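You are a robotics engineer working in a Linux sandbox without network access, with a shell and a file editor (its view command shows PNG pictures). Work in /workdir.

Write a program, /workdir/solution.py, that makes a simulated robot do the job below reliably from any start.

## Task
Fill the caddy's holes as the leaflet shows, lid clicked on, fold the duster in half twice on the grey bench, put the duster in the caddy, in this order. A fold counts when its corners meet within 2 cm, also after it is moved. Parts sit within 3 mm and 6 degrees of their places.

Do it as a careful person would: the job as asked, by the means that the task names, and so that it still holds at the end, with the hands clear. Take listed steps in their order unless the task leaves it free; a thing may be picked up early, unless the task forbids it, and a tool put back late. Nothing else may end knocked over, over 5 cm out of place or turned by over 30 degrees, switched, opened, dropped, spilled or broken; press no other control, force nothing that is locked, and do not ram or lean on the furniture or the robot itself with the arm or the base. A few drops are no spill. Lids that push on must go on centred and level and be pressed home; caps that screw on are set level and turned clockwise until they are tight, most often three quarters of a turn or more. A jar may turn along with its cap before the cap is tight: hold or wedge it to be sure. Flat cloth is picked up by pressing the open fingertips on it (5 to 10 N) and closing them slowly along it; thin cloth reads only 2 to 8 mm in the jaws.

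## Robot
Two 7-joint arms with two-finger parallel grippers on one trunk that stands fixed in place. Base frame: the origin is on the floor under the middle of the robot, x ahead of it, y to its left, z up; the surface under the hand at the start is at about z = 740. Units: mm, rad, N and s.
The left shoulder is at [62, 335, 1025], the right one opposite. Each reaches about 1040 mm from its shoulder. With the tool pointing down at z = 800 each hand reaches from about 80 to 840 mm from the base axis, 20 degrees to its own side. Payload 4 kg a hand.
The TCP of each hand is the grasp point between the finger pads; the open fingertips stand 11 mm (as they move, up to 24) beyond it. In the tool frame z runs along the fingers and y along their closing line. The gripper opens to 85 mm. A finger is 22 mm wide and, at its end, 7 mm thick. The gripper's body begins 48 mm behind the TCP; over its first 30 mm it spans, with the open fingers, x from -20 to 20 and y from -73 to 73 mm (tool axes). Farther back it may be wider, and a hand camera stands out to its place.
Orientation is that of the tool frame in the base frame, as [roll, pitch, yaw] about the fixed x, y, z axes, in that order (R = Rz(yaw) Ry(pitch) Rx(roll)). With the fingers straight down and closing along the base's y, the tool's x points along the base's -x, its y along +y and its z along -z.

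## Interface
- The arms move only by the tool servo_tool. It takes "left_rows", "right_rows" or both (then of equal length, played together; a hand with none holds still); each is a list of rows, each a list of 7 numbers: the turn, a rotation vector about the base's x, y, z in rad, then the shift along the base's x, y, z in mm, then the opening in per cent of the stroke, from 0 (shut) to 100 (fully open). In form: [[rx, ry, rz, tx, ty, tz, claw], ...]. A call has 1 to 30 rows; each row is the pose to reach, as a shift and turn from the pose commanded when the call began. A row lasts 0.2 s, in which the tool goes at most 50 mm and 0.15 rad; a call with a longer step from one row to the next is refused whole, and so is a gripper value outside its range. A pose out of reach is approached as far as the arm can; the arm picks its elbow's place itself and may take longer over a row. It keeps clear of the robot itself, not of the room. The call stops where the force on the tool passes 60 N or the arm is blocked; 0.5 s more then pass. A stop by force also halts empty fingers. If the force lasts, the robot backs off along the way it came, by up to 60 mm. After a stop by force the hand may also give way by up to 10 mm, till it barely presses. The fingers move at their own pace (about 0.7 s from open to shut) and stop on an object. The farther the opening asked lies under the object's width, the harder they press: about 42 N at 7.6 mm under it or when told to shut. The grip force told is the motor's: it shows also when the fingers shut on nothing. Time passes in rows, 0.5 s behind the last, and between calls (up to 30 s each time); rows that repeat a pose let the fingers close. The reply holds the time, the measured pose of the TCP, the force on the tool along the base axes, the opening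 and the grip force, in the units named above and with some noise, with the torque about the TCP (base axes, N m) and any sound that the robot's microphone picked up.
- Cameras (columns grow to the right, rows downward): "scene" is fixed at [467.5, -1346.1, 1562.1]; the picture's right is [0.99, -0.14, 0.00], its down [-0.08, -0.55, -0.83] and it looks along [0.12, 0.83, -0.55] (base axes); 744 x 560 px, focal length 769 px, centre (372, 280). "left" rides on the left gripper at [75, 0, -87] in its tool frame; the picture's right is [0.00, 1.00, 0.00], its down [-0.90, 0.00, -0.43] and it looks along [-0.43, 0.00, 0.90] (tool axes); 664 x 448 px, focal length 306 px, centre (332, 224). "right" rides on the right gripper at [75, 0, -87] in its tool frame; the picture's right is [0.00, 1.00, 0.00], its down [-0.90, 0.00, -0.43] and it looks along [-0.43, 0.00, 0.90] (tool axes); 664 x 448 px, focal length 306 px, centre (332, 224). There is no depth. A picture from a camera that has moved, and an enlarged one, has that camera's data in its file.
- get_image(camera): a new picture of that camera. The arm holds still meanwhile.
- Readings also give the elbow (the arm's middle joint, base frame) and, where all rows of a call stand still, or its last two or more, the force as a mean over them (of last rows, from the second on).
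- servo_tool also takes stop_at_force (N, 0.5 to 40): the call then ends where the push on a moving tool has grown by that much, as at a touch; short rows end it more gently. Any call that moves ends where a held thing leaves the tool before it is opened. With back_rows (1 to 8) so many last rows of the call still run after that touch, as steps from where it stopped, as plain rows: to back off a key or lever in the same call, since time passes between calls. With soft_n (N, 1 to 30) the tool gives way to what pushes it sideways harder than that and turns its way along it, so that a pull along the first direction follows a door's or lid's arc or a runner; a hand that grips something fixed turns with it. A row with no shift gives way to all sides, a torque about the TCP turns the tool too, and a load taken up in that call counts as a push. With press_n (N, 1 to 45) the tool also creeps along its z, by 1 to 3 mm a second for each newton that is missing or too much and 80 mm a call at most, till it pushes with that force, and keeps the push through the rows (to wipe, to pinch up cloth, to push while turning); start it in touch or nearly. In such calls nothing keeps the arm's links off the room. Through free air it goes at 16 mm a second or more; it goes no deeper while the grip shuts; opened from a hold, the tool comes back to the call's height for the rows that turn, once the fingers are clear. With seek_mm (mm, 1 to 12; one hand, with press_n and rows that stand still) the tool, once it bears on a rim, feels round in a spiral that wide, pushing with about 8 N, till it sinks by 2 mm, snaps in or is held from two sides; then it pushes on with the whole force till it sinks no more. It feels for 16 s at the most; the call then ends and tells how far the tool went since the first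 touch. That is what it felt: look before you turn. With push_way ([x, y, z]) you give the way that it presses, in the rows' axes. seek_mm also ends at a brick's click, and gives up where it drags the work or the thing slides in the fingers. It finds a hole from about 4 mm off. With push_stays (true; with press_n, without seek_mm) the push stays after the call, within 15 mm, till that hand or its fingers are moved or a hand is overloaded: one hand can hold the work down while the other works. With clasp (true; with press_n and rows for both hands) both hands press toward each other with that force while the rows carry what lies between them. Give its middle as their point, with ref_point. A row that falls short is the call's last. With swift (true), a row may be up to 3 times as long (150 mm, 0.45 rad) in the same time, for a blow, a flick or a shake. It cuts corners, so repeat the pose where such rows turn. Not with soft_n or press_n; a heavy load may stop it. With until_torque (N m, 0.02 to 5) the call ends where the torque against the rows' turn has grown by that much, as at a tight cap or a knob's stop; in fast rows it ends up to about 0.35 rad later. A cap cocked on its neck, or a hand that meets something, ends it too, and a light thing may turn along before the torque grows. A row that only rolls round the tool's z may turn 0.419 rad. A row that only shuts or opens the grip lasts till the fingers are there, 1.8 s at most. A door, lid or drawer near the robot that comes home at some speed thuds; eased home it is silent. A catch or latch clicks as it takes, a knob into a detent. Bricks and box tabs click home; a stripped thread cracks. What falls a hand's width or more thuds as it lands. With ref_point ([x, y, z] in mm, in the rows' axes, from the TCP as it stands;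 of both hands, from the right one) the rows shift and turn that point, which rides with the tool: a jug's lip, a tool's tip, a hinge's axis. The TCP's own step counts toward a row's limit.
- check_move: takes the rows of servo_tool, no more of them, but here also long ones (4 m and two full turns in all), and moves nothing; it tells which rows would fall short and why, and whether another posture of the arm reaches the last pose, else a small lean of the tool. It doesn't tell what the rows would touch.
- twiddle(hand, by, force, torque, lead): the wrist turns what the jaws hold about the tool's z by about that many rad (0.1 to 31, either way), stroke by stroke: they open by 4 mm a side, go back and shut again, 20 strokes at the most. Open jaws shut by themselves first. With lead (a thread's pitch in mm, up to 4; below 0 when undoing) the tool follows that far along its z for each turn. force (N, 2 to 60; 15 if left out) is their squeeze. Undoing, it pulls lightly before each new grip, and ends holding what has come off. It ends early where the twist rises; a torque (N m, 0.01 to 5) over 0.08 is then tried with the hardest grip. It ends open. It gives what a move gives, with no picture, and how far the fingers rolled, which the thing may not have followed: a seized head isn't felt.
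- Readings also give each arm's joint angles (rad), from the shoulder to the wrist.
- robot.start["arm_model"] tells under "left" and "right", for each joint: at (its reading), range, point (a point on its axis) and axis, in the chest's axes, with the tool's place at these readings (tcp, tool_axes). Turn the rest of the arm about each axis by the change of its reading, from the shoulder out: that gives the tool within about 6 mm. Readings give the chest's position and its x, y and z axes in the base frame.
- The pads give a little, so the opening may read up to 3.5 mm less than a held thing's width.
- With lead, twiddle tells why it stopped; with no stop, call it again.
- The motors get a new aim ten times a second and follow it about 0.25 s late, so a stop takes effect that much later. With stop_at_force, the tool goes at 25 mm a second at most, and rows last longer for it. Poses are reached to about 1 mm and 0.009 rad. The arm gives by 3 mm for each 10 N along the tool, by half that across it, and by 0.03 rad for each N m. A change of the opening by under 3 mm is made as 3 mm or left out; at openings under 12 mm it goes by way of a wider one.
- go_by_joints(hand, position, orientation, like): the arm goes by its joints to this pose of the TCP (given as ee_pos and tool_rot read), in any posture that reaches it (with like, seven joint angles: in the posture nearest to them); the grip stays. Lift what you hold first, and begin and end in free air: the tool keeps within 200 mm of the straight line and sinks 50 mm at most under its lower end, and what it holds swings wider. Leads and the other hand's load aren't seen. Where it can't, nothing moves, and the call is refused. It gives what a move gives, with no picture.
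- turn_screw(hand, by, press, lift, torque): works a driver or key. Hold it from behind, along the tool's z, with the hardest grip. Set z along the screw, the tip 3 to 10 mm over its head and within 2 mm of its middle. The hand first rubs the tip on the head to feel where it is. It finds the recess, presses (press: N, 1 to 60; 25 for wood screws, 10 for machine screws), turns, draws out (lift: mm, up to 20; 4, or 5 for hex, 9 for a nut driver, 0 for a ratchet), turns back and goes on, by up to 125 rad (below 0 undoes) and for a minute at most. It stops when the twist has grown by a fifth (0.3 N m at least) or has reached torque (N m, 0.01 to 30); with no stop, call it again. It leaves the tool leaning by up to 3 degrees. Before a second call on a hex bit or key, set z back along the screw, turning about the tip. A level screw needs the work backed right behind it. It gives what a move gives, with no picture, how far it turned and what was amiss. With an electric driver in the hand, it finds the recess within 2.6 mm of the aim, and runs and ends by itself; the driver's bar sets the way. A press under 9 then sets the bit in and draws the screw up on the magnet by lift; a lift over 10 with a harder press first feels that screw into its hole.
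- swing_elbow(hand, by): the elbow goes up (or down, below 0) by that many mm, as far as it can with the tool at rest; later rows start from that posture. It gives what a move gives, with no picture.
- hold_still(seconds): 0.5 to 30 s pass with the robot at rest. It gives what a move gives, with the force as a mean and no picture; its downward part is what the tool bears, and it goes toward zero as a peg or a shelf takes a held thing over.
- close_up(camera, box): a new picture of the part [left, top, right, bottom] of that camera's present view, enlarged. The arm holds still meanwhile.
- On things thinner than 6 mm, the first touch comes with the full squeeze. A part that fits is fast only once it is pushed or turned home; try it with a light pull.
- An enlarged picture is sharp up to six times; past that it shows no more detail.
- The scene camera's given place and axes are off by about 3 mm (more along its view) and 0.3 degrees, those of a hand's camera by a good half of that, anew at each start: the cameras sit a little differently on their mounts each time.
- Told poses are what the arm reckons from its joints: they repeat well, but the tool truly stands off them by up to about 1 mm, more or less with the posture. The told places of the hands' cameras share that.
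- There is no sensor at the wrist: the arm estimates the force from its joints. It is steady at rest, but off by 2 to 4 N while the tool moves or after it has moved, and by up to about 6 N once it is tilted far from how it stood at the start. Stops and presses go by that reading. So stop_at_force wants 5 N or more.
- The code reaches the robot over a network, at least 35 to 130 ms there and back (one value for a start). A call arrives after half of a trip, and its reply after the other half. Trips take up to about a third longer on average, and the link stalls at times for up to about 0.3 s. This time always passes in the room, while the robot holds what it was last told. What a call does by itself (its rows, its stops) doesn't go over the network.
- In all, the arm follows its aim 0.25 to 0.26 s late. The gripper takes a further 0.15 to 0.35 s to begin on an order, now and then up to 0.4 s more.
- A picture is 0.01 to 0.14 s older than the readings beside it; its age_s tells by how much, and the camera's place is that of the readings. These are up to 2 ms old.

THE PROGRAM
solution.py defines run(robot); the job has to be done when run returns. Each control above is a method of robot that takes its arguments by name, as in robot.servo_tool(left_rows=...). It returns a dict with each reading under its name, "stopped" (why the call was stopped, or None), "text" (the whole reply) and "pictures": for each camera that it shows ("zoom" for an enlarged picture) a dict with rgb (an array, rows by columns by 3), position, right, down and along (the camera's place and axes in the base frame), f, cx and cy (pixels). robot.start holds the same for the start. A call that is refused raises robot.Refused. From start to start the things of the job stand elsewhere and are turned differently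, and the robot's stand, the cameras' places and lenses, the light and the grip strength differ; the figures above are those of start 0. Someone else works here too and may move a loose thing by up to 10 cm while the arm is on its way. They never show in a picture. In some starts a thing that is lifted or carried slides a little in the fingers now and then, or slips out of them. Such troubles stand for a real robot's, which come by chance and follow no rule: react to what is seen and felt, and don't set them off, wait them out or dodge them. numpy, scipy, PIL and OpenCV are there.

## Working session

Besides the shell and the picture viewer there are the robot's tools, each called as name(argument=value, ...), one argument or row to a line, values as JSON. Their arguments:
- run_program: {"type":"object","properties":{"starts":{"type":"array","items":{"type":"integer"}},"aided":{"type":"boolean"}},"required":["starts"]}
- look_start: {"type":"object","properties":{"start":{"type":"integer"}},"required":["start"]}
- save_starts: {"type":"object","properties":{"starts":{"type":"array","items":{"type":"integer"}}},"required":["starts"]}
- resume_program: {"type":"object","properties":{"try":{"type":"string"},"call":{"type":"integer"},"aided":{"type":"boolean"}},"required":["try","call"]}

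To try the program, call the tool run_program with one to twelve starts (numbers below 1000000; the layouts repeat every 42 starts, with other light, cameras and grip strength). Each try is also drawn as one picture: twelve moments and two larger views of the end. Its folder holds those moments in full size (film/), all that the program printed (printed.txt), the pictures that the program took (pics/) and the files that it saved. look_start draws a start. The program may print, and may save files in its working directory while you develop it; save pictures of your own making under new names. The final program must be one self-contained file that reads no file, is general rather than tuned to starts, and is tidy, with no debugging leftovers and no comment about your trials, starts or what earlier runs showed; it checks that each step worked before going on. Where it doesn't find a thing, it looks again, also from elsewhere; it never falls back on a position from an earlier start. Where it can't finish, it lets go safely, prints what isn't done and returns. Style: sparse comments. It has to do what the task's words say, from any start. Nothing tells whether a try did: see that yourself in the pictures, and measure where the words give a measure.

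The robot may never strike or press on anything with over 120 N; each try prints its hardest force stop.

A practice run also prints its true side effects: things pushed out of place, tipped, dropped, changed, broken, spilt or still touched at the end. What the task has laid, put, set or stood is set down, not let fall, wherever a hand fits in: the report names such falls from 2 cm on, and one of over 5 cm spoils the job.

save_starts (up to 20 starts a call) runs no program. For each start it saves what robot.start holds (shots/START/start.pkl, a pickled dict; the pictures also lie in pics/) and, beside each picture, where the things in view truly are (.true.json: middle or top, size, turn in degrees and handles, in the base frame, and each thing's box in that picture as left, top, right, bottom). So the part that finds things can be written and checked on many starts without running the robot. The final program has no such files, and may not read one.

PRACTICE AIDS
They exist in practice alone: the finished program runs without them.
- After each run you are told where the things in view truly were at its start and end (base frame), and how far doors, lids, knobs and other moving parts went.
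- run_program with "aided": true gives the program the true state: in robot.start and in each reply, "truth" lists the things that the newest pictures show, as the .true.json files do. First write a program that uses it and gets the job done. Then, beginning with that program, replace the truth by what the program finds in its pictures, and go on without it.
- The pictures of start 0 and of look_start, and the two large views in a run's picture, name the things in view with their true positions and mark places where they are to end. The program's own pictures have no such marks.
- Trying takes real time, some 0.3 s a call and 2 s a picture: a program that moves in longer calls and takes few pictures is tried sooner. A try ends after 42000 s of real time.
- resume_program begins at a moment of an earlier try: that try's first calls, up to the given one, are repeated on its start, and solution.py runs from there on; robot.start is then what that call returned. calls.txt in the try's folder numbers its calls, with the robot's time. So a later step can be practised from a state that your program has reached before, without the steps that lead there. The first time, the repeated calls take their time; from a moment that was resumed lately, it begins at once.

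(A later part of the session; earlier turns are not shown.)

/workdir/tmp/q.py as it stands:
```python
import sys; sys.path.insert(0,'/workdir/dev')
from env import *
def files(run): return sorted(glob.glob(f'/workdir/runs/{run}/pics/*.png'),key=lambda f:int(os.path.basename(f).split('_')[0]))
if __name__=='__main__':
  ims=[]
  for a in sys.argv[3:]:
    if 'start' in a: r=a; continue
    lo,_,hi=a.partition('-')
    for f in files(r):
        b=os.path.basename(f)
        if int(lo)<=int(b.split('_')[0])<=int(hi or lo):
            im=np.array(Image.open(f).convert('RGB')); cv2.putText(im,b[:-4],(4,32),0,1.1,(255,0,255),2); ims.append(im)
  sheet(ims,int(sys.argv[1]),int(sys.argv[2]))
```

```bash
cd /workdir && cat src/d_parts.py
```

```text
PITCHES = (0.0, 0.2, -0.2, 0.4, -0.35, 0.6)
CAN_TOP = CADDY_FLOOR + 42
LID_SEAT = CADDY_FLOOR + 34.5
HOVER = 56.0
PAD_MIDDLE = 12 * UP


def grip_point(name, pose, axes):
    """Where the TCP is when it holds a part that rests in this pose."""
    width, height, depth = GRIPS[name]
    above_ground = width / 2 if is_lying(pose[1]) else height
    depth = min(depth, (above_ground - 1.5 - 9 * abs(axes[2, 0])) / -axes[2, 2])
    return pose[0] + height * pose[1][:, 2] - (fingertip(width) - depth) * axes[:, 2]


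def headroom(name, axes):
    """How far a hand rises from its grip to be clear of a part."""
    return (GRIPS[name][0] / 2 if is_lying(axes) else SIZES[name][1] - GRIPS[name][1]) + 42


def lowest_tip(axes, width):
    """From the TCP to where the fingertips first touch a level thing."""
    return axes @ [-7 * np.sign(round(axes[2, 0], 1)), 0, fingertip(width)]


def heading_of(axes):
    return bearing(across(axes[:, 1]))


def slipped(hold, axes, slid, tilt):
    """A hold after the part has slid down and tipped between the pads."""
    spin = turn(np.multiply.outer(tilt, [0, 1, 0]))
    origin = hold[0] - np.multiply.outer(slid, axes[2]) - PAD_MIDDLE
    return PAD_MIDDLE + (spin @ origin[..., None])[..., 0], spin @ hold[1]


def cheapest(options):
    best = min(options, key=lambda option: option[0], default=None)
    if best is None:
        raise Failed("the arms have no way to do it")
    return best


class Filler:
    """Puts the parts into the caddy. A hold is a part's pose in the tool frame."""

    def __init__(self, place):
        self.place, self.rig = place, place.rig
        self.hand = self.part = self.hold = self.source = self.lost_at = None
        self.fell = self.upside_down = False
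        self.empty, self.drawn, self.fitted, self.tilt = [], [], set(), 0.0

    def seat(self, name):
        if name == "lid":
            return at(self.place.parts["can"][0], LID_SEAT), turn(self.place.caddy[2] * UP)
        return at(out_of(self.place.caddy, HOLES[name]), CADDY_FLOOR), turn(self.place.caddy[2] * UP)

    def stance(self, hand, name, pose, pitch, turns=None, seated=False):
        """The cost and the tool axes of the best way to hold a part in this pose, headed by one of turns from its yaw."""
        place = self.place
        outward, yaw = bearing(pose[0] - SHOULDER[hand]), row_of(name, *pose)[2]
        balls = hand_balls(GRIPS[name][0] + (10 if seated else 22))
        parked = placed(hand_balls(STROKE), *PARK[OTHER[hand]])
        options = [(math.inf, None)]
        for swing in turns or np.arange(0, 6.28, math.pi / (2 if name == "bar" else 12)):
            axes = tool_axes(yaw + swing, pitch)
            pos = grip_point(name, pose, axes)
            effort = max(strain(hand, pos, axes), strain(hand, at(pos, 890), axes))
            if effort >= 1:
                continue
            swept = np.concatenate([placed(balls, pos + z * UP, axes) for z in (0, 25, 60)])
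            room = place.clearance(swept, (name, "can") if pose[0][2] > BLOCK_TOP + 12 else (name,), parked)
            if room > 1.5:
                cost = 1.5 * effort ** 2 + 0.15 * abs(wrap(yaw + swing - outward)) + max(0, 12 - room) / 5
                options.append((cost + max(0, 10 - place.heap_distance(swept)) / 6 + 0.3 * seated * abs(math.sin(swing)), axes))
        return cheapest(options)

    def carry_plan(self, hand, name, source, goal, seated=False, turns=None, pitches=PITCHES, tip_by=0.0):
        """The cheapest (cost, hand, axes to pick with, axes to put down with) between two poses."""
        best = (math.inf, hand, None, None)
        for pitch in pitches:
            if 3 * abs(pitch) < best[0]:
                cost, pick = self.stance(hand, name, source, pitch, turns)
                if cost < math.inf:
                    more, put = self.stance(hand, name, goal, pitch + tip_by, None if tip_by else turns, seated)
                    best = cheapest([best, (cost + more + 3 * abs(pitch), hand, pick, put)])
        return best

    def free_spots(self, name):
        """Free places on the bench that both hands get at, the best first."""
        place = self.place
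        spots = lattice(np.arange(320, 700, 20), np.arange(-260, 460, 20), [BENCH_Z])
        room = place.room_on_bench(spots) + 25
        for other, (origin, _) in place.parts.items():
            if other != name:
                room = np.minimum(room, np.linalg.norm(spots[:, :2] - origin[:2], axis=1) - SIZES[other][0])
        if len(place.heap):
            room = np.minimum(room, np.linalg.norm(spots[:, None, :2] - place.heap, axis=2).min(1))
        far = np.max([np.linalg.norm(spots[:, :2] - SHOULDER[hand][:2], axis=1) for hand in HANDS], 0)
        cost = np.maximum(far - 600, 0) / 60 + np.maximum(130 - room, 0) / 30 + np.abs(spots[:, 1]) / 400
        return spots[room > 65][np.argsort(cost[room > 65])]

    def ways_onward(self, name):
        """Plans that take a standing part to its seat, or to where the other hand gets it."""
        source, seat = self.place.parts[name], self.seat(name)
        plans = [(*self.carry_plan(hand, name, source, seat, True), None) for hand in HANDS]
        if cheapest(plans)[0] > 4:
            for spot, hand in itertools.product(self.free_spots(name)[:12:6], HANDS):
                last = nearer_hand(seat[0])
                goal = spot, turn(bearing(spot - SHOULDER[last]) * UP)
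                cost, *first = self.carry_plan(hand, name, source, goal)
                if cost < math.inf and norm(spot - source[0]) > 40:
                    plans.append((cost + 2 + self.carry_plan(last, name, goal, seat, True)[0], *first, goal))
        return plans

    def ways_upright(self, name, source, spots):
        plans = []
        for spot, hand in itertools.product(spots, HANDS):
            upright = spot, turn(bearing(spot - SHOULDER[hand]) * UP)
            for swing, pitches, tip_by in ((math.pi, (0.9, 1.05), -math.pi / 2), (0.0, (-0.55, -0.7), math.pi / 2)):
                plans.append((*self.carry_plan(hand, name, source, upright, False, [swing], pitches, tip_by), upright))
        return plans

    def ways_up(self, name):
        """Plans that stand a lying part up, or else lay it where that can be done."""
        source, spots = self.place.parts[name], self.free_spots(name)
        spots = np.r_[spots[:24:8], spots[40:160:40]]
        plans = self.ways_upright(name, source, spots[:3])
        if cheapest(plans)[0] > 9:
            plans += self.ways_upright(name, source, spots[3:])
            for spot, hand, (swing, yaw) in itertools.product(spots, HANDS, ((math.pi, math.pi), (0.0, 1.9), (0.0, -1.9))):
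                laid = pose_of(resting(name, self.place.ground, True), at(spot, bearing(spot - SHOULDER[hand]) + yaw))
                cost, *rest = self.carry_plan(hand, name, source, laid, False, [swing])
                if cost < math.inf:
                    plans.append((cost + 6 + cheapest(self.ways_upright(name, laid, spots[:1]))[0], *rest, laid))
        return plans

    def way_loose(self, name):
        """The hand, its pose and the stroke with which shut fingertips draw a part away from what hems it in."""
        place, pose = self.place, self.place.parts[name]
        row, own = row_of(name, *pose), part_balls(name, *pose)
        top = at(row, place.ground(row) + (GRIPS[name][0] if is_lying(pose[1]) else SIZES[name][1]))
        homeward = unit(at((450, 0), top[2]) - top)

        def gain(out):
            tried = sum(max(0, 10 - norm((top + 25 * out)[:2] - spot) / 4) for spot in self.drawn)
            return min(place.clearance(placed(own, 25 * out, np.eye(3)), [name]), 40) + 8 * out @ homeward - tried

        out = max((at(way(row[2] + swing), 0) for swing in np.arange(0, 6.28, math.pi / 4)), key=gain)
        options = []
        for hand, swing, pitch, beyond in itertools.product(HANDS, np.arange(0, 6.28, math.pi / 4), PITCHES + (0.85,), (11, 7, 3, -1)):
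            axes = tool_axes(row[2] + swing, pitch)
            pos = top - 2.3 * UP - beyond * out - lowest_tip(axes, 0)
            effort = max(strain(hand, pos, axes), strain(hand, pos + 45 * UP, axes))
            if effort < 1:
                stroke = (16 + 2 * beyond) * out
                swept = np.concatenate([placed(hand_balls(0), pos + step, axes) for step in (0, stroke, 45 * UP)])
                if place.clearance(swept, [name]) > 0:
                    options.append((effort + abs(pitch) - beyond / 3, hand, pos, axes, stroke))
        return cheapest(options)[1:]

    def draw_loose(self, name):
        place, rig, spot = self.place, self.rig, row_of(name, *self.place.parts[name])[:2]
        place.overlook(spot, 260)
        if not self.sight(nearer_hand(spot), name) or sum(norm(spot - other) < 4 for other in self.drawn) > 1:
            raise Failed(f"no hand can take the {name}")
        hand, pos, axes, stroke = self.way_loose(name)
        self.hand, self.part = hand, name
        self.drawn.append(spot)
        place.park(OTHER[hand])
        place.travel(hand, pos + 45 * UP, axes, claw=0)
        rig.move(hand, pos + 8 * UP, axes, speed=60, stop_at_force=12)
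        rig.move(hand, pos, axes, speed=15, stop_at_force=12)
        note("rake", name, pos, stroke, rig.pos(hand) - pos, rig.force(hand))
        rig.move(hand, pos + stroke, axes, speed=20, stop_at_force=20)
        rig.shift(hand, 60 * UP, speed=60)
        self.lost_at = place.parts.pop(name)[0]

    def sight(self, hand, name, seated=False):
        """Looks closely at a resting part and takes its exact place."""
        place = self.place
        origin, axes = place.parts[name]
        lying, known = is_lying(axes), row_of(name, origin, axes)
        view = self.rig.peer(hand, origin + SIZES[name][1] * 0.6 * axes[:, 2], 55).without([], place.heap)
        poses = resting(name, place.ground, True) if lying else standing(origin[2])
        spin = 0.04 if lying else 0.07 * (name == "bar")
        rows = lattice(np.arange(-15, 16, 2.5), np.arange(-15, 16, 2.5), np.arange(-12, 13, 3) * spin if spin else [0])
        row, score = search(SHAPES[name].above(BLOCK_TOP - origin[2] if seated else -1), [view], poses, known + rows, (1, 1, spin), 1.5, 0.4, 2)
        if name == "can" and self.fell and not lying and not seated:
            other, match = search(UPTURNED_BASE, [view], poses, known + rows, (1, 1, 0), 1.5, 0.4, 2)
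            self.upside_down = match > 0.3 and (score < 0.27 or UPTURNED_LABEL.tone_score([view], *poses(other[None]))[0] > 0.6)
            note("upturned?", score, match, UPTURNED_LABEL.tone_score([view], *poses(other[None])), self.upside_down)
            row, score = (other, match) if self.upside_down else (row, score)
        note("sight", name, row, score, row - known)
        found = score > (0.2 if seated else 0.17 if norm((row - known)[:2]) < 3 else 0.27)
        if found:
            place.parts[name] = pose_of(poses, row)
        return found

    def settle(self, hand, pos, axes):
        """Takes out what is left between the hand and a pose."""
        rig = self.rig
        if norm(rig.pos(hand) - pos) > 0.35 or Rotation.from_matrix(rig.axes(hand) @ axes.T).magnitude() > 0.006:
            rig.move(hand, pos, axes, speed=40)

    def come_over(self, hand, name, pose, axes):
        above = grip_point(name, pose, axes) + headroom(name, pose[1]) * UP
        self.place.travel(hand, above, axes, claw=min(GRIPS[name][0] + 22, STROKE))

    def grasp(self, hand, name, pose, axes):
        rig, pos = self.rig, grip_point(name, pose, axes)
        rig.move(hand, at(pos, rig.pos(hand)[2] - 15), axes)
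        rig.move(hand, pos, axes, speed=60, stop_at_force=12)
        if rig.pos(hand)[2] > pos[2] + 4:
            raise Failed(f"the fingers met something at the {name}")
        self.settle(hand, pos, axes)
        rig.jaws({hand: GRIPS[name][0] - 10}, 4)
        note("grip", name, rig.width(hand), rig.state[hand + "_finger_force"], rig.pos(hand) - pos)
        self.check_grip(name)

    def pick(self, hand, name, axes):
        place, rig, planned = self.place, self.rig, self.place.parts[name]
        self.come_over(hand, name, planned, axes)
        if not self.sight(hand, name):
            raise Failed(f"the {name} is not where it was")
        pose = place.parts[name]
        axes = pose[1] @ planned[1].T @ axes
        self.grasp(hand, name, pose, axes)
        del place.parts[name]
        self.source, self.tilt = (pose, axes), 0.0
        self.hold = rig.axes(hand).T @ (pose[0] - rig.pos(hand)) * [1, 0, 1], axes.T @ pose[1]
        rig.shift(hand, 26 * UP, speed=80)

    def check_grip(self, name):
        if not self.rig.is_loaded(self.hand) or self.rig.width(self.hand) > GRIPS[name][0] + (6 if name == "brush" else 2.5):
            raise Failed(f"the {name} is not in the jaws")

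    def held_pose(self, hand):
        return self.rig.pos(hand) + self.rig.axes(hand) @ self.hold[0], self.rig.axes(hand) @ self.hold[1]

    def carry(self, hand, name, origin, axes):
        """Brings the held part to a place and makes up for how it has moved in the fingers; gives the hand's axes."""
        rig, height = self.rig, SIZES[name][1]
        self.check_grip(name)
        axes = axes @ hinge(1, -self.tilt)
        load = np.concatenate([part_balls(name, self.hold[0] - sunk * axes[2], self.hold[1]) for sunk in (0, height / 4)])
        self.place.travel(hand, origin - axes @ self.hold[0], axes, load=load)
        self.check_grip(name)
        slid, tilt = self.sight_hold(hand, name)
        if slid or tilt:
            self.hold, self.tilt, axes = slipped(self.hold, axes, slid, tilt), self.tilt + tilt, axes @ hinge(1, -tilt)
            rig.reach({hand: [(origin - axes @ self.hold[0], axes)]}, speed=60)
        return axes

    def sight_hold(self, hand, name):
        """How far the held part has slid down and tipped in the fingers."""
        pos, axes, height = self.rig.pos(hand), self.rig.axes(hand), SIZES[name][1]
        origin, own = self.held_pose(hand)
        view = self.rig.peer(hand, origin + 0.6 * height * own[:, 2], 50)
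        view.open = np.ones_like(view.open)
        tilts = [0] if name in ("can", "lid") else np.arange(-11, 12) * 0.04
        slid, tilt, x, y = lattice(np.arange(-4, 0.55 * height, 1), tilts, (-1, 0, 1), (-0.6, 0, 0.6)).T
        origins, turned = slipped(self.hold, axes, slid, tilt)
        poses = pos + (origins + np.c_[x, y, 0 * x]) @ axes.T, axes @ turned
        scores = SHAPES[name].edge_score([view], *poses, 0.5) * (1 + SHAPES[name].tone_score([view], *poses))
        moved = (slid > 2) | (np.abs(tilt) > 0.05)
        best = np.argmax(scores * (1 - 0.08 * moved - 0.004 * np.abs(slid) - 0.5 * np.abs(tilt) - 0.02 * np.abs(x)))
        note("slide", name, slid[best], tilt[best], scores[best] / 2, true_hold(self.rig, hand, name, origin, own))
        return moved[best] * max(slid[best], 0), tilt[best] * (abs(tilt[best]) > 0.05)

    def sight_caddy(self, hand, name, held):
        """Takes the caddy's exact place from a close view of its holes."""
        place = self.place
        view = self.rig.peer(hand, at(self.seat(name)[0], BLOCK_TOP), 95).without([held] + place.hulls())
        shape = block_shape(PARTS[PARTS.index(name):])
        hole = at(HOLES[name], 0)
        poses = standing(lambda rows: BENCH_Z + rows[:, 3], pivot=hole)
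        start = np.array([*out_of(place.caddy, hole)[:2], place.caddy[2], 0])
        rows = start + lattice(np.arange(-12, 13, 3), np.arange(-12, 13, 3), (-0.04, 0, 0.04), [0])
        matches = [search(shape, [view], poses, some, (1, 1, 0.01, 1), 2, 0.5, 2) for some in (start[None], rows)]
        row, score = max(matches, key=lambda match: match[1])
        note("block", name, (row - start) * [1, 1, 57.3, 1], score, shape.edge_score([view], *poses(row[None]), 0.5))
        if score < 0.1 or shape.edge_score([view], *poses(row[None]), 0.5)[0] < 0.48 or abs(row[3]) > 5:
            raise Failed("the caddy is not where it was")
        place.set_caddy(at(pose_of(poses, row)[0], row[2]))

    def sight_can(self, hand, held):
        origin, axes = self.seat("can")
        view = self.rig.peer(hand, at(origin, CAN_TOP), 55).without([held])
        rim = Shape([(25, 0), (25, 1)]).ring(25, 0, 60, 1).spot("cream", [(8, 0, -4), (0, 12, -4), (0, -12, -4)])
        rows = at(origin, 0) + lattice(np.arange(-12, 13, 2), np.arange(-12, 13, 2), [0])
        row, score = search(rim, [view], standing(CAN_TOP), rows, (1, 1, 0), 1.2, 0.4, 1)
        note("rim", row[:2] - origin[:2], score)
        if score < 0.3:
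            raise Failed("the open can is not where it was")
        self.place.parts["can"] = at(row, origin[2]), axes

    def hover_offset(self, name, axes):
        """From its target to where a held part leaves the camera a free view of it."""
        radius, height = SIZES[name]
        ahead, eye = at(way(heading_of(axes)), 0), axes @ (CAMERA_AT - self.hold[0])
        hidden = max(radius + (radius - eye @ ahead) * (HOVER + z) / (eye[2] - z) for z in (0, height))
        return HOVER * UP - (hidden + radius + 8) * ahead

    def insert(self, hand, name, axes):
        place, rig = self.place, self.rig
        planned = place.caddy[2]
        mouth = CAN_TOP if name == "lid" else BLOCK_TOP
        axes = self.carry(hand, name, at(self.seat(name)[0], mouth) + self.hover_offset(name, axes), axes)
        held = part_hull(name, *self.held_pose(hand), 3)
        if name == "lid":
            self.sight_can(hand, held)
        else:
            self.sight_caddy(hand, name, held)
        axes, seat = turn((place.caddy[2] - planned) * UP) @ axes, self.seat(name)
        home = seat[0] - axes @ self.hold[0]
        entry = home + (mouth - seat[0][2]) * UP
        rig.move(hand, at(home, rig.pos(hand)[2]), axes, speed=90)
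        rig.move(hand, entry + 4 * UP, axes, speed=60, stop_at_force=12)
        self.check_grip(name)
        if rig.pos(hand)[2] > entry[2] + 8:
            raise Failed(f"the {name} met something on its way down")
        self.settle(hand, entry + 4 * UP, axes)
        rig.sounds = ""
        rig.move(hand, entry - 6 * UP, axes, speed=15)
        on_rim = rig.pos(hand)[2] > entry[2] - 2.7
        note("entry", name, rig.pos(hand) - entry, rig.force(hand))
        self.check_grip(name)
        if on_rim:
            rig.shift(hand, 3 * UP)
            self.feel_round(hand)
        elif name != "lid":
            rig.shift(hand, (home[2] - rig.pos(hand)[2]) * UP, speed=20)
        note("home", name, rig.pos(hand) - home, rig.force(hand))
        if rig.pos(hand)[2] > home[2] + (5.5 if name == "lid" else 8):
            self.upside_down = self.fell and name == "lid"
            raise Failed(f"the {name} did not go into its hole")
        self.let_go(hand, name, seat)
        if name == "lid":
            self.press_lid(hand, axes)
        if not self.is_seated(hand, name) and self.missing([name]):
            self.square_up(name)

    def square_up(self, name):
        """Squeezes a part that leans in its hole upright, across the block and then along it."""
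        seat = self.seat(name)
        self.hand = hand = nearer_hand(seat[0])
        stances = [cheapest([self.stance(hand, name, seat, pitch, (swing, swing + math.pi), True) for pitch in PITCHES])
                   for swing in (0, math.pi / 2)]
        if name == "lid" or cheapest(stances)[1] is None:
            raise Failed(f"the {name} does not sit in its place")
        for _, axes in stances:
            if axes is not None and name not in self.place.parts:
                self.place.parts[name] = seat
                self.come_over(hand, name, seat, axes)
                self.open_wide(hand, name, grip_point(name, seat, axes))
                self.grasp(hand, name, seat, axes)
                self.let_go(hand, name, seat)
                self.is_seated(hand, name)
        self.place.parts.setdefault(name, seat)

    def is_seated(self, hand, name):
        parts, seat = self.place.parts, self.seat(name)
        parts[name] = seat
        note("seated?", name, tz(self.rig, name))
        if not self.sight(hand, name, True) or norm(parts[name][0] - seat[0]) > (9 if name == "lid" else 4.5):
            del parts[name]
        return name in parts

    def missing(self, names):
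        """Those of these parts that no slanting look at the block shows in their places."""
        place = self.place
        for tilt in (0.4, 0.3, -0.3):
            if names:
                middle, slant = out_of(place.caddy, HOLES["stick"]), across(way(place.caddy[2]))
                hand = nearer_hand(middle)
                place.overlook(middle, 280, slant=tilt * slant * math.copysign(1, slant @ (middle - SHOULDER[hand][:2])))
                names = [name for name in names if not self.is_seated(hand, name)]
            if names:
                place.seek_caddy()
        return names

    def feel_round(self, hand):
        self.rig.jaws({hand: self.rig.claw[hand]}, 2, press_n=8, seek_mm=4, push_way=[0, 0, -1])

    def press_lid(self, hand, axes):
        """Presses the middle of the lid with the fingertips, harder and harder till it clicks."""
        rig = self.rig
        clear = rig.pos(hand)
        touch = self.place.parts["lid"][0] + 12.5 * UP - lowest_tip(axes, 12)
        rig.jaws({hand: 12}, 2)
        rig.move(hand, touch + 8 * UP, axes, speed=70)
        rig.move(hand, touch + 2 * UP, axes, speed=12)
        for force in (8, 15, 22, 30, 38, 45):
            if force == 15 and rig.pos(hand)[2] > touch[2] + 3.5:
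                self.feel_round(hand)
            if force <= 15 or "snap" not in rig.sounds:
                rig.jaws({hand: 12}, 2, press_n=force, push_way=[0, 0, -1])
                note("press", force, rig.pos(hand) - touch, rig.force(hand), rig.sounds)
        rig.shift(hand, 15 * UP, speed=40)
        rig.move(hand, clear, axes, claw=70)
        if "snap" not in rig.sounds:
            self.upside_down = self.fell
            raise Failed("the lid did not click on")

    def open_wide(self, hand, name, pos):
        """Opens the jaws for a part as far as there is room with the hand at this place."""
        widths = GRIPS[name][0] + np.array([10, 18, 26])
        rooms = np.array([self.place.clearance(placed(hand_balls(width), pos, self.rig.axes(hand)), [name]) for width in widths])
        self.rig.jaws({hand: widths[rooms > min(rooms[0], 5) - 0.3].max()}, 3)

    def let_go(self, hand, name, pose):
        self.open_wide(hand, name, self.rig.pos(hand))
        self.place.parts[name] = pose
        self.rig.shift(hand, headroom(name, pose[1]) * UP, speed=60)

    def set_down(self, hand, name, pose, axes):
        axes = self.carry(hand, name, pose[0] + 30 * UP, axes)
        self.rig.move(hand, pose[0] - axes @ self.hold[0] - 2 * UP, axes, speed=25, stop_at_force=10)
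        self.let_go(hand, name, (pose[0], axes @ self.hold[1]))

    def turn_over(self, giver, name, spot):
        """Passes the held part to the other hand, which takes it by its other end and stands it on the spot."""
        place, rig, taker = self.place, self.rig, OTHER[giver]
        width, height, depth = GRIPS[name]
        pitch = math.asin(self.source[1][2, 0]) + math.pi / 2
        self.carry(giver, name, at((min(spot[0], 520), 0), 930), tool_axes(-SIDE[giver] * math.pi / 2, pitch))
        axes = leaning(0.0, [0, SIDE[giver] * math.pi / 2])
        foot = fingertip(width) - depth + height
        pos = self.held_pose(giver)[0] - (foot - SIZES[name][1]) * axes[:, 2]
        place.travel(taker, pos - 90 * axes[:, 2], axes, claw=width + 20)
        rig.move(taker, pos, axes, speed=60)
        rig.jaws({taker: width - 10}, 4)
        if abs(rig.width(taker) - width) > 4:
            rig.jaws({taker: STROKE})
            rig.shift(taker, -90 * axes[:, 2])
            raise Failed(f"the {name} could not be passed from hand to hand")
        rig.jaws({giver: width + 20}, 3)
        rig.shift(giver, -90 * rig.axes(giver)[:, 2])
        self.hand, self.hold, self.tilt = taker, (foot * UP, tool_axes(0.0).T), 0.0
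        self.source, self.upside_down = ((spot, np.eye(3)), tool_axes(0.0)), False
        place.park(giver)
        self.set_down(taker, name, *self.source)

    def ways_aside(self, name):
        """Plans that stand a part on a free spot."""
        goals = [(spot, np.eye(3)) for spot in self.free_spots(None)[:12:6]]
        return [(*self.carry_plan(hand, name, self.place.parts[name], goal), goal) for goal in goals for hand in HANDS]

    def advance(self, name):
        """Carries a part one stage on its way, or a neighbour out of the way; tells whether the part is in its place."""
        parts = self.place.parts
        plans = [(*plan, name) for plan in (self.ways_up if is_lying(parts[name][1]) else self.ways_onward)(name)]
        for other in PARTS[PARTS.index(name) + 1:]:
            blocked = all(plan[0] == math.inf for plan in plans)
            if blocked and other in parts and not is_lying(parts[other][1]) and norm(parts[other][0] - parts[name][0]) < 110:
                plans += [(*plan, other) for plan in self.ways_aside(other)]
        cost, hand, pick, put, goal, name = cheapest(plans + [(math.inf, None, None, None, None, name)])
        note("plan", name, np.array([p[0] for p in plans]), hand, goal is None)
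        if cost == math.inf:
            self.draw_loose(name)
            return False
        self.hand, self.part = hand, name
        self.place.park(OTHER[hand])
        self.pick(hand, name, pick)
        if self.upside_down:
            self.turn_over(hand, name, self.free_spots(name)[0])
        elif goal is not None:
            self.set_down(hand, name, goal, put)
        else:
            self.insert(hand, name, put)
            return True
        return False

    def put_back(self, hand, name):
        """Sets the held part down as it was taken, or else in the same way on a free spot."""
        (origin, own), axes = self.source
        goals = [self.source]
        for spot, swing in itertools.product(self.free_spots(None)[:24:8], (0, 1.2, -1.2)):
            spin = turn((bearing(spot - SHOULDER[hand]) + swing - heading_of(axes)) * UP)
            goals.append(((spot + (origin[2] - self.place.ground(origin)) * UP, spin @ own), spin @ axes))
        for goal in goals:
            with contextlib.suppress(Failed):
                self.set_down(hand, name, *goal)
                self.lost_at = None
                return
        self.lost_at = self.rig.pos(hand)
        self.place.unload(hand)

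    def recover(self, name):
        """Frees the hand after a trouble, and forgets where the part is unless it is in sight."""
        place, rig, hand = self.place, self.rig, self.hand
        if name not in place.parts:
            self.lost_at = rig.pos(hand)
        elif rig.is_loaded(hand):
            rig.jaws({hand: min(rig.width(hand) + 10, STROKE)}, 3)
        rig.shift(hand, max(0.0, 850 - rig.pos(hand)[2]) * UP, speed=60)
        if rig.is_loaded(hand):
            self.put_back(hand, name)
        self.fell |= name not in place.parts
        if name in place.parts and not self.sight(hand, name):
            self.forget(name)
        place.seek_caddy()

    def forget(self, name):
        spot = row_of(name, *self.place.parts.pop(name))[:2]
        self.empty.append(spot)
        self.lost_at = spot if self.lost_at is None else self.lost_at

    def fit(self, name):
        self.lost_at, self.empty, self.fell, self.upside_down = None, [], False, False
        for _ in range(30):
            self.hand = None
            if name not in self.place.parts and not self.place.seek_part(name, self.lost_at, self.empty):
                if not self.empty:
                    raise Failed(f"the {name} was not found")
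                self.empty = []
                continue
            try:
                if self.advance(name):
                    self.fitted.add(name)
                    return
            except Failed as trouble:
                print(f"{trouble}; trying again")
                note("TROUBLE", trouble)
                if self.hand is None:
                    self.forget(name)
                else:
                    with contextlib.suppress(Failed):
                        self.recover(self.part)
        raise Failed(f"the {name} could not be put in its place")

    def fill(self):
        """Fits the parts in the leaflet's order, and again those that are then not seen in their places."""
        for _ in range(3):
            for name in PARTS:
                if name not in self.fitted:
                    self.fit(name)
            for name in self.missing(PARTS[1:]):
                try:
                    self.square_up(name)
                except Failed:
                    self.fitted.remove(name)
            if len(self.fitted) == len(PARTS):
                return
        raise Failed("the parts do not stay in their places")
```

```bash
cd /workdir && cat src/c_world.py
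```

```text
SIZES = {"can": (26.0, 42.0), "lid": (27.0, 11.0), "stick": (13.0, 56.0), "bar": (16.0, 62.0), "brush": (12.0, 83.0)}
# For each part: its width in the jaws, the height on it that is gripped, and how far the fingertips pass that.
GRIPS = {"can": (52.0, 30.0, 8.5), "lid": (53.5, 6.5, 4.2), "stick": (26.0, 40.0, 14.0),
         "bar": (24.0, 43.0, 15.0), "brush": (20.0, 39.0, 14.0)}
PARK = {hand: (np.array([385.0, 510.0 * SIDE[hand], 950.0]), tool_axes(0.0)) for hand in HANDS}


def nearer_hand(point):
    return "left" if point[1] > 0 else "right"


def hand_balls(width):
    """Balls (x, y, z, radius) that fill a hand, in its tool frame; the first sixteen are the pads."""
    half, tip = width / 2, fingertip(width)
    finger = [(x, half + 3, tip - z, 5) for x in (-6, 6) for z in (5, 14, 23, 32)]
    links = [(0, half + 7, tip - 26, 9), (0, 46, -78, 21), (0, 15, -68, 20), (55, 28, -148, 24)]
    links += [ball for x in (-6, 6) for ball in ((x, half + 18, tip - 50, 14), (x, half / 2 + 36, -56, 15))]
    body = [(80, 0, -97, 23), (-42, 0, -95, 24), (0, 0, -310, 56)] + [(0, 0, -z, 43) for z in range(118, 300, 32)]
    mirrored = [[(x, y * side, z, r) for x, y, z, r in balls for side in (1, -1)] for balls in (finger, links)]
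    return np.array(mirrored[0] + mirrored[1] + body, float)


def placed(balls, pos, axes):
    return np.c_[pos + balls[:, :3] @ axes.T, balls[:, 3]]


def forearm_balls(hand, joints):
    points = chain(hand, joints)[0]
    return np.c_[np.linspace(points[5], points[3], 6), np.linspace(55, 70, 6)]


def box_distance(*overhangs):
    overhangs = np.stack(np.broadcast_arrays(*overhangs))
    return np.linalg.norm(np.maximum(overhangs, 0), axis=0) + np.minimum(overhangs.max(0), 0)


def into(frame, points):
    """The two level coordinates of points in a frame given as x, y and yaw."""
    off = np.asarray(points)[..., :2] - frame[:2]
    return off @ way(frame[2]), off @ across(way(frame[2]))


def out_of(frame, points):
    points = np.array(points, float)
    points[..., :2] = frame[:2] + points[..., :2] @ np.array([way(frame[2]), across(way(frame[2]))])
    return points


def part_hull(name, origin, axes, margin=2.0):
    radius, height = SIZES[name]
    return origin + np.array([at((radius + margin) * way(a), z) for a in np.arange(0, 6.28, 0.4)
                              for z in (-margin, height + margin)]) @ axes.T


def part_balls(name, origin, axes):
    radius, height = SIZES[name]
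    if name in ("can", "lid"):
        balls = [(*(radius - 5) * way(a), z, 5) for a in np.arange(0, 6.28, 0.785) for z in (5, height - 5)]
    else:
        balls = [(0, 0, z, radius) for z in np.linspace(radius, height - radius, 4)]
    return placed(np.array(balls, float), origin, axes)


def is_lying(axes):
    return abs(axes[2, 2]) < 0.5


def resting(name, ground, lying):
    """Makes rows of x, y and yaw into poses of a part that stands, or lies with its top towards yaw."""
    width, height, _ = GRIPS[name]
    if lying:
        return standing(lambda rows: ground(rows) + width / 2, turn([0, math.pi / 2, 0]), height * UP)
    return standing(ground)


def pose_of(poses, row):
    origins, axes = poses(np.array([row], float))
    return origins[0], axes[0]


def row_of(name, origin, axes):
    return at(origin + GRIPS[name][1] * axes[:, 2], bearing(axes[:, 2 if is_lying(axes) else 0]))


class Workplace:
    """What stands where, and how the hands get about among it."""

    def __init__(self, rig):
        self.rig = rig
        self.bench = self.caddy = self.leaflet = None
        self.parts = {}
        self.heap = np.zeros((0, 2))

    def bench_margin(self, points):
        u, v = into(self.bench, points)
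        return np.minimum(BENCH_HALF[0] - np.abs(u), BENCH_HALF[1] - np.abs(v))

    def ground(self, points):
        """The height that a thing at these places rests on."""
        u, v = into(self.caddy, points)
        return np.where((np.abs(u) < 113) & (np.abs(v) < 155), np.where(v < -71, BLOCK_TOP, CADDY_FLOOR), BENCH_Z)

    def caddy_distance(self, points):
        u, v = into(self.caddy, points)
        tray = np.maximum(np.abs(u), np.abs(v - TRAY_MIDDLE[1]))
        return np.minimum(box_distance(np.abs(u) - 113, np.abs(v + 113) - 42, points[..., 2] - BLOCK_TOP),
                          box_distance(np.abs(tray - 109) - 4, points[..., 2] - TRAY_TOP))

    def leaflet_distance(self, points):
        u, v = into(self.leaflet, points)
        height = points[..., 2] - BENCH_Z
        return box_distance(np.abs(u) - 214, np.max([0.5 * height - 0.866 * (v + 104), height - 270, v - 100], 0))

    def room_on_bench(self, points):
        """How far these places on the bench are from its edges, the caddy and the leaflet."""
        u, v = into(self.caddy, points)
        p, q = into(self.leaflet, points)
        return np.min([self.bench_margin(points), box_distance(np.abs(u) - 113, np.abs(v) - 155),
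                       box_distance(np.abs(p) - 214, np.maximum(-104 - q, q - 400))], 0)

    def arm_balls(self, hand):
        rig = self.rig
        return np.r_[placed(hand_balls(rig.width(hand)), rig.pos(hand), rig.axes(hand)), forearm_balls(hand, rig.joints(hand))]

    def distances(self, points, skip=()):
        """How far these points are from anything but the bench, the duster and the skipped things."""
        u, v = into(self.bench, points)
        distances = [self.leaflet_distance(points), BENCH_HALF[0] + 50 - u, BENCH_HALF[1] + 180 - v]
        if "caddy" not in skip and self.caddy is not None:
            distances.append(self.caddy_distance(points))
        for name, (origin, axes) in self.parts.items():
            if name not in skip:
                radius, height = SIZES[name]
                x, y, z = ((points - origin) @ axes).T
                distances.append(box_distance(np.hypot(x, y) - radius, np.abs(z - height / 2) - height / 2))
        return np.min(distances, 0)

    def clearance(self, balls, skip=(), others=None):
        """The least of those distances for these balls, also from other balls."""
        points = balls[:, :3]
        distances = self.distances(points, skip)
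        if others is not None:
            distances = np.minimum(distances, (np.linalg.norm(points[:, None] - others[:, :3], axis=2) - others[:, 3]).min(1) - 25)
        return float((distances - balls[:, 3]).min())

    def heap_distance(self, balls):
        if not len(self.heap):
            return 999.0
        level = np.linalg.norm(balls[:, None, :2] - self.heap, axis=2).min(1)
        return float((box_distance(level - 4, balls[:, 2] - BENCH_Z - 60) - balls[:, 3]).min())

    def route(self, hand, pos, axes, balls, loaded):
        """The fault and the waypoints of the best way to a pose; a load stays low, over the bench and beside the duster."""
        rig = self.rig
        start, others = rig.pos(hand), self.arm_balls(OTHER[hand])

        def room(pose):
            now = placed(balls, *pose)
            return min(self.clearance(now, others=others), self.heap_distance(now) + 10)

        def ease(joints):
            return min(self.clearance(forearm_balls(hand, joints), others=others) - 10, 60 * (1.25 - joint_strain(joints)))

        def footing(pose):
            below = at(pose[0] + 20 * pose[1][:, 2], BENCH_Z)
            return min(self.bench_margin(below), self.heap_distance(np.array([[*below, 0]])))

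        ends = (start, rig.axes(hand)), (pos, axes)
        wanted = min(12.0 if loaded else 18.0, min(map(room, ends)) - 1)
        sure, easy = min(40.0, min(map(footing, ends)) - 1), min(0.0, ease(rig.joints(hand)) - 3)
        halfway, half_turned = next(rig.legs(hand, [(pos, axes)]))[0](0.5)
        outward = unit((halfway - SHOULDER[hand])[:2])
        upright = tool_axes(split_axes(half_turned)[0])
        best = math.inf, None
        for height, (radius, turned) in itertools.product(
                (0, 860, 915, 970, 1050), ((0, None), (520, half_turned), (400, half_turned), (630, half_turned), (520, upright))):
            goals = [(at(start, height), None)] * bool(height > start[2] + 5)
            if radius:
                goals.append((at(SHOULDER[hand][:2] + radius * outward, max(height, halfway[2])), turned))
            goals += [(at(pos, height), axes)] * bool(height > pos[2] + 5) + [(pos, axes)]
            poses = rig.poses_along(hand, goals)
            fault = max(0, wanted - min(map(room, poses)))
            if loaded:
                fault += max(0, sure - min(map(footing, poses))) / 20
            if fault < best[0] - 0.1:
                fault += max(0, easy - min(map(ease, rehearse(hand, rig.joints(hand), poses))))
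            if fault < best[0] - 0.1:
                best = fault, goals
            if fault < 0.1:
                break
        return best

    def travel(self, hand, pos, axes, claw=None, load=None):
        """Brings a hand through free air to a pose; load is balls in its tool frame."""
        rig = self.rig
        loaded = load is not None
        balls = np.concatenate([hand_balls(max(rig.width(hand), claw or 0))] + [load] * loaded)
        if rig.is_at(hand, pos, axes, 1.0) and claw in (None, rig.claw[hand]):
            return
        for attempt in range(3):
            if attempt == 2 and not loaded:
                self.unwind(hand)
            self.straighten(hand, 40 if attempt == 0 else 2)
            fault, goals = self.route(hand, pos, axes, balls, loaded)
            fault > 4 and note("ROUTE fault", hand, attempt, float(fault), pos, rig.joints(hand))
            if fault > (4, 8, 16)[attempt]:
                continue
            held = rig.width(hand)
            rig.follow({hand: goals}, {hand: claw}, 140 if loaded else 185)
            if loaded and rig.width(hand) < (held - 2.5 if held > 10 else 0.5):
                raise Failed("the load left the fingers")
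            if rig.is_at(hand, pos, axes):
                return
        raise Failed(f"the {hand} hand did not reach its place")

    def straighten(self, hand, sag):
        """Brings an arm's elbow back up if it has sunk by more than sag."""
        rig = self.rig
        top = chain(hand, plain_posture(hand, rig.pos(hand), rig.axes(hand)))[0][3, 2]
        sunk = top - chain(hand, rig.joints(hand))[0][3, 2]
        if sunk > sag:
            with contextlib.suppress(Failed):
                rig.call("swing_elbow", hand=hand, by=float(sunk))

    def unwind(self, hand):
        """Lifts an empty hand well clear and brings its arm back into the plain posture."""
        rig, pos, home = self.rig, self.rig.pos(hand), np.array([460.0, 310.0 * SIDE[hand], 1060.0])
        rig.follow({hand: [(at(pos, max(pos[2], 890)), None), (at((2 * pos + home) / 3, 1020), None)]})
        with contextlib.suppress(Failed):
            rig.unwind(hand, home, tool_axes(0.0))

    def park(self, hand):
        if norm(self.rig.pos(hand) - PARK[hand][0]) > 10:
            self.travel(hand, *PARK[hand], claw=STROKE)

    def unload(self, hand):
        """Lowers what a hand holds till it touches, and lets go of it there."""
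        rig = self.rig
        if rig.is_loaded(hand):
            rig.move(hand, at(rig.pos(hand), BENCH_Z + 20), speed=25, stop_at_force=8)
            rig.jaws({hand: min(rig.width(hand) + 12, STROKE)}, 3)
            rig.shift(hand, 90 * UP)

    def viewpoint(self, hand, point, height, unlike, slant):
        """A pose from which a hand's camera looks down on a point at a slant, away from the given camera places."""
        outward = bearing(point - SHOULDER[hand])
        now = split_axes(self.rig.axes(hand))[0]
        others, balls = self.arm_balls(OTHER[hand]), hand_balls(STROKE)
        best = None
        for swing, pitch, scale in itertools.product(np.arange(-2.4, 2.5, 0.4), (-0.25, 0, 0.2, 0.45, 0.7), (1, 0.75)):
            axes = tool_axes(outward + swing, pitch)
            sight = axes @ CAMERA_AXES @ [0, -0.27, 1]
            camera = point + sight * scale * height / sight[2]
            pos = camera - axes @ CAMERA_AT
            effort = strain(hand, pos, axes)
            cost = effort + 20 * max(effort - 0.9, 0) + (4 + 20 * norm(slant)) * norm(sight[:2] - slant) ** 2 + 3 * (1 - scale)
            cost += 0.2 * abs(wrap(outward + swing - now)) + sum(max(0, 3 - norm(camera - u) / 50) for u in unlike)
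            if best is None or cost < best[0]:
                cost += max(0, 25 - self.clearance(placed(balls, pos, axes), others=others))
            if best is None or cost < best[0]:
                best = cost, pos, axes
        return best[1:]

    def overlook(self, point, height=420.0, unlike=(), slant=(0, 0)):
        point = at(point, BENCH_Z)
        hand = nearer_hand(point)
        if abs(self.rig.pos(OTHER[hand])[1] - point[1]) < 330:
            self.park(OTHER[hand])
        self.travel(hand, *self.viewpoint(hand, point, height, unlike, slant), claw=STROKE)
        return self.picture(hand)

    def picture(self, camera):
        view = self.rig.look(camera)
        view.balance(self.rig.cast.get(camera), self.bench_box())
        corners = lattice(*[(-0.9, 0.9)] * 3)
        balls = np.concatenate([self.arm_balls(hand) for hand in HANDS if hand != camera])
        return view.without([ball[:3] + ball[3] * corners for ball in balls])

    def bench_box(self):
        return self.bench[:2] - BENCH_HALF, self.bench[:2] + [60, BENCH_HALF[1]]

    def survey(self):
        """Finds the bench, the leaflet and the caddy, and returns views of the bench."""
        rig = self.rig
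        first = [rig.view_of(camera, rig.robot.start["pictures"][camera]) for camera in HANDS]
        views = []
        for x, y in ((530, 330), (560, 170), (500, 450)):
            rig.follow({hand: [(at((x, y * SIDE[hand]), 1075), tool_axes(0.0, 0.15))] for hand in HANDS})
            views += [rig.look(hand) for hand in HANDS]
            wide = first + views + [rig.look("scene")]
            if self.find_furniture(wide[:-1], wide[-1]):
                break
        else:
            raise Failed("the bench and the leaflet were not found")
        for view in wide:
            view.balance(None, self.bench_box())
        for hand, view in zip(HANDS, views[-2:]):
            rig.cast[hand] = view.cast
            rig.mount[hand] = mount_offset([view, rig.peer(hand, rig.pos(hand), 45)], rig.width(hand))
        rig.cast["scene"] = wide[-1].cast
        views += [self.overlook(self.bench[:2] + [-170, y]) for y in (380, -40)]
        if not self.find_caddy(wide + views[-2:]):
            self.seek_caddy()
        self.find_heap(views)
        return views

    def find_furniture(self, hand_views, scene_view):
        views = hand_views + [scene_view]
        rows = lattice(np.arange(450, 1000, 7), np.arange(-550, 550, 7), [0])
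        x = search(bench_shape(), views, standing(), rows, (1, 1, 0), 5, 2)[0][0]
        rows = lattice([x], np.arange(-550, 550, 1.5), [0])
        ends = np.prod([bench_end_shape(side).score(hand_views, *standing()(rows), 2.5) for side in (1, -1)], 0) ** 0.5
        self.bench, bench_score = refine(bench_shape(), views, standing(), rows[ends.argmax()], (1, 1, 0.001), 3, 2)
        rows = lattice(np.arange(0, 320, 20), np.arange(-440, 440, 20), np.arange(-2.17, -0.9, 0.12)) + self.bench
        self.leaflet, leaflet_score = search(leaflet_shape(), views, standing(), rows, (1, 1, 0.005), 10, 2)
        note("furniture", self.bench, bench_score, ends.max(), self.leaflet, leaflet_score)
        return min(bench_score, ends.max()) > 0.25 and leaflet_score > 0.24

    def find_caddy(self, views):
        rows = lattice(np.arange(-270, 220, 16), np.arange(-540, 540, 16), np.arange(0, 6.28, 0.175)) + self.bench
        found, score = search(caddy_shape(), views, standing(), rows, (1, 1, 0.008), 8, 1.5)
        note("caddy", found, score)
        if score > 0.35:
            self.set_caddy(found)
        return score > 0.35

    def seek_caddy(self):
        places = [self.bench[:2] + [-120, y] for y in (-330, -100, 150, 400)]
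        for place in places if self.caddy is None else [self.caddy[:2]] + places:
            if self.find_caddy([self.overlook(place)]):
                return
        raise Failed("the caddy was not found")

    def check_caddy(self, views):
        """Looks for the caddy anew unless these views show it where it was."""
        found, score = refine(caddy_shape(), views, standing(), self.caddy, (1, 1, 0.008), 3, 1.5)
        if score < 0.3 or norm((found - self.caddy) * [1, 1, 150]) > 13:
            note("CADDY MOVED?", found, self.caddy, score)
            with contextlib.suppress(Failed):
                self.seek_caddy()

    def set_caddy(self, frame):
        """Takes the caddy's new place, with the parts that are in it."""
        for name, (origin, axes) in self.parts.items():
            u, v = into(self.caddy, origin)
            if abs(u) < 113 and abs(v) < 155:
                self.parts[name] = out_of(frame, [u, v, origin[2]]), turn((frame[2] - self.caddy[2]) * UP) @ axes
        self.caddy = np.array(frame[:3])

    def find_heap(self, views):
        places = out_of(self.bench, lattice(np.arange(-380, 300, 6), np.arange(-640, 640, 6), [BENCH_Z + 14]))
        seen = sum(view.shows(places).astype(int) for view in views)
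        yellow = sum(sample(view.yellow() * view.open, view.project(places)) for view in views)
        self.heap = places[(yellow > 0.6 * seen) & (seen > 0), :2]

    def hulls(self, but=()):
        """Points round the leaflet and round each known part."""
        board = [leaflet_point(x, rise) for x in (-218, 218) for rise in (-0.03, 1.02)] + [(218, 104, 0), (-218, 104, 0)]
        parts = [part_hull(name, *pose) for name, pose in self.parts.items() if name not in but]
        return [out_of(self.leaflet, np.add(board, BENCH_Z * UP))] + parts

    def spot_part(self, name, views, places, doubted, lying=False):
        """The score and the pose of the best match of a part round these places, where no part but a doubted one is."""
        yaws = np.arange(0, 6.28, 0.314) if lying else (0, 0.52, 1.05) if name == "bar" else (0,)
        middles, rows = np.c_[places[:, :2], self.ground(places) + 10], np.zeros((0, 3))
        for yaw in yaws:
            reach = at(lying * SIZES[name][1] / 4 * way(yaw), 0)
            free = np.minimum(self.distances(middles + reach, doubted), self.distances(middles - reach, doubted)) > -5
            rows = np.r_[rows, middles[free] * [1, 1, 0] + yaw * UP]
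        if not len(rows):
            raise Failed(f"there is no room for the {name} here")
        poses, spin = resting(name, self.ground, lying), 0.04 if lying else 0.07 * (name == "bar")
        views = [view.without(self.hulls(doubted), self.heap) for view in views]

        def trust(row):
            return 1 if self.clearance(part_balls(name, *pose_of(poses, row)), doubted) > -14 else 0.6

        row, score = search(SHAPES[name], views, poses, rows, (1, 1, spin), 3, 1.2, 3 + 3 * lying, trust)
        note("spot", name, lying, row, score)
        return score, pose_of(poses, row)

    def find_parts(self, views):
        places = out_of(self.bench, lattice(np.arange(-345, 260, 4), np.arange(-605, 605, 4)))
        places = places[self.room_on_bench(places) > 5]
        views = [view.without([out_of(self.caddy, lattice((-115, 115), (-157, 157), (BENCH_Z, TRAY_TOP)))]) for view in views]
        readings = []
        for tins in itertools.permutations(("can", "lid")):
            self.parts, total = {}, 0.0
            for name in ("bar", *tins, "stick", "brush"):
                score, pose = self.spot_part(name, views, places, [name])
                if score > 0.33:
                    self.parts[name], total = pose, total + score
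            readings.append((total, self.parts))
        self.parts = max(readings, key=lambda reading: reading[0])[1]

    def seek_part(self, name, near, empty):
        """Looks for a part, standing or lying, first near a place and then all over, but not at the empty spots."""
        middles = [self.bench[:2] + [x, y] for x in (-200, 20) for y in (0, 380, -380)]
        middles = middles if near is None else [near[:2]] + middles
        for doubted, middle in itertools.product(([name], PARTS[PARTS.index(name):]), middles):
            with contextlib.suppress(Failed):
                views = [self.overlook(middle, 360)]
                views.append(self.overlook(middle, 360, [views[0].origin]))
                places = at(middle, BENCH_Z + 15) + lattice(np.arange(-220, 221, 4), np.arange(-240, 241, 4), [0])
                pixels = np.array([view.project(places) for view in views])
                inside = np.all((pixels > 35) & (pixels < views[0].size - 35), 2).any(0) & (self.bench_margin(places) > 8)
                for spot in empty:
                    inside &= np.linalg.norm(places[:, :2] - spot, axis=1) > 14
                rests = (False,) if name == "lid" else (False, True)
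                matches = [self.spot_part(name, views, places[inside], doubted, lying) for lying in rests]
                score, pose = max(matches, key=lambda match: match[0])
                if score > 0.33 and all(norm(row_of(name, *pose)[:2] - spot) > 8 for spot in empty):
                    for other in doubted:
                        if other in self.parts and norm(self.parts[other][0] - pose[0]) < 22:
                            del self.parts[other]
                    self.parts[name] = pose
                    return True
        return False
```

```bash
cd /workdir && ls runs | tail -20; ls runs/111_start516 | head; ls runs/111_start516/pics | wc -l; cat tmp/v.py; cat tmp/r.py; cat runs/111_start516/printed.txt | head -30
```

```text
110_start555
110_start564
110_start585
110_start589
110_start591
110_start597
110_start606
110_start627
111_start516
111_start517
111_start518
111_start519
111_start520
111_start521
111_start522
111_start523
111_start524
111_start525
111_start526
111_start527
calls.txt
film
film.png
pics
printed.txt
solution.py
426
import sys; sys.path.insert(0,'/workdir/dev')
from env import *
ims=[]
for a in sys.argv[3:]:
    if '_start' in a: run=a; continue
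    f=glob.glob(f'runs/{run}/pics/{int(a):03d}_*.png')[0]; im=cv2.resize(np.array(Image.open(f).convert('RGB')),(664,448))
    cv2.putText(im,run[9:]+' '+a,(4,28),0,1.0,(255,0,255),2); ims.append(im)
sheet(ims,int(sys.argv[1]),int(sys.argv[2]))
# rectified overviews of the looks of an unaided run:  r.py cols w RUN [first-last look]
import sys; sys.path.insert(0,'/workdir/tmp')
from q import *
import env; env.note=lambda *a:None
def raw(f):
    d=json.load(open(f[:-4]+'.json')); d['rgb']=np.array(Image.open(f).convert('RGB')); return d
def handview(d,cast=None,w=85):
    v=View(d,cast); axes=v.frame@CAMERA_AXES.T; v.ride(v.origin-axes@CAMERA_AT,axes,w,np.zeros(3)); return v
def num(f): return int(os.path.basename(f).split('_')[0])
def look_files(run):
    fs=files(run); out=[]
    for i in range(len(fs)-3):
        if 'left' in fs[i] and 'right' in fs[i+1] and 'zoom' in fs[i+2] and 'zoom' in fs[i+3] and num(fs[i])>40:
            if json.load(open(fs[i+2][:-4]+'.json'))['position'][2]>1050: out.append(fs[i:i+4])
    return out
def rect(fs,r=230,n=460):
    V=[handview(raw(f)) for f in fs[2:]]
    c=V[0].on_level(V[0].size/2,742)
    s=np.linspace(r,-r,n); P=at(c,742)+np.dstack([*np.meshgrid(s,s,indexing='ij'),np.zeros((n,n))])
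    im=cv2.remap(V[0].rgb,V[0].project(P).astype(np.float32),None,cv2.INTER_CUBIC)
    try: a=Outline(V,c[:2]).area/CLOTH**2
    except Failed: a=0
    cv2.putText(im,'%d %.2f'%(num(fs[0]),a),(4,34),0,1.2,(255,0,255),2); return im
if __name__=='__main__':
    ims=[]
    for a in sys.argv[3:]:
        if 'start' in a: L=look_files(a); print(a,len(L),[num(f[0]) for f in L]); continue
        lo,_,hi=a.partition('-'); ims+=[rect(f) for f in L[int(lo):int(hi or lo)+1]]
    sheet(ims,int(sys.argv[1]),int(sys.argv[2]))
the fingers met something at the can; trying again
the load left the fingers; trying again
the lid did not click on; trying again
the lid did not click on; trying again
the lid did not click on; trying again
the lid is not in the jaws; trying again
the lid is not in the jaws; trying again
the lid is not in the jaws; trying again
the lid is not where it was; trying again
the lid did not go into its hole; trying again
the lid is not where it was; trying again
the open can is not where it was; trying again
the open can is not where it was; trying again
the open can is not where it was; trying again
the open can is not where it was; trying again
the open can is not where it was; trying again
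the open can is not where it was; trying again
the open can is not where it was; trying again
the open can is not where it was; trying again
the open can is not where it was; trying again
the open can is not where it was; trying again
the open can is not where it was; trying again
the open can is not where it was; trying again
the open can is not where it was; trying again
the open can is not where it was; trying again
the open can is not where it was; trying again
the open can is not where it was; trying again
the open can is not where it was; trying again
the open can is not where it was; trying again
the open can is not where it was; trying again
```

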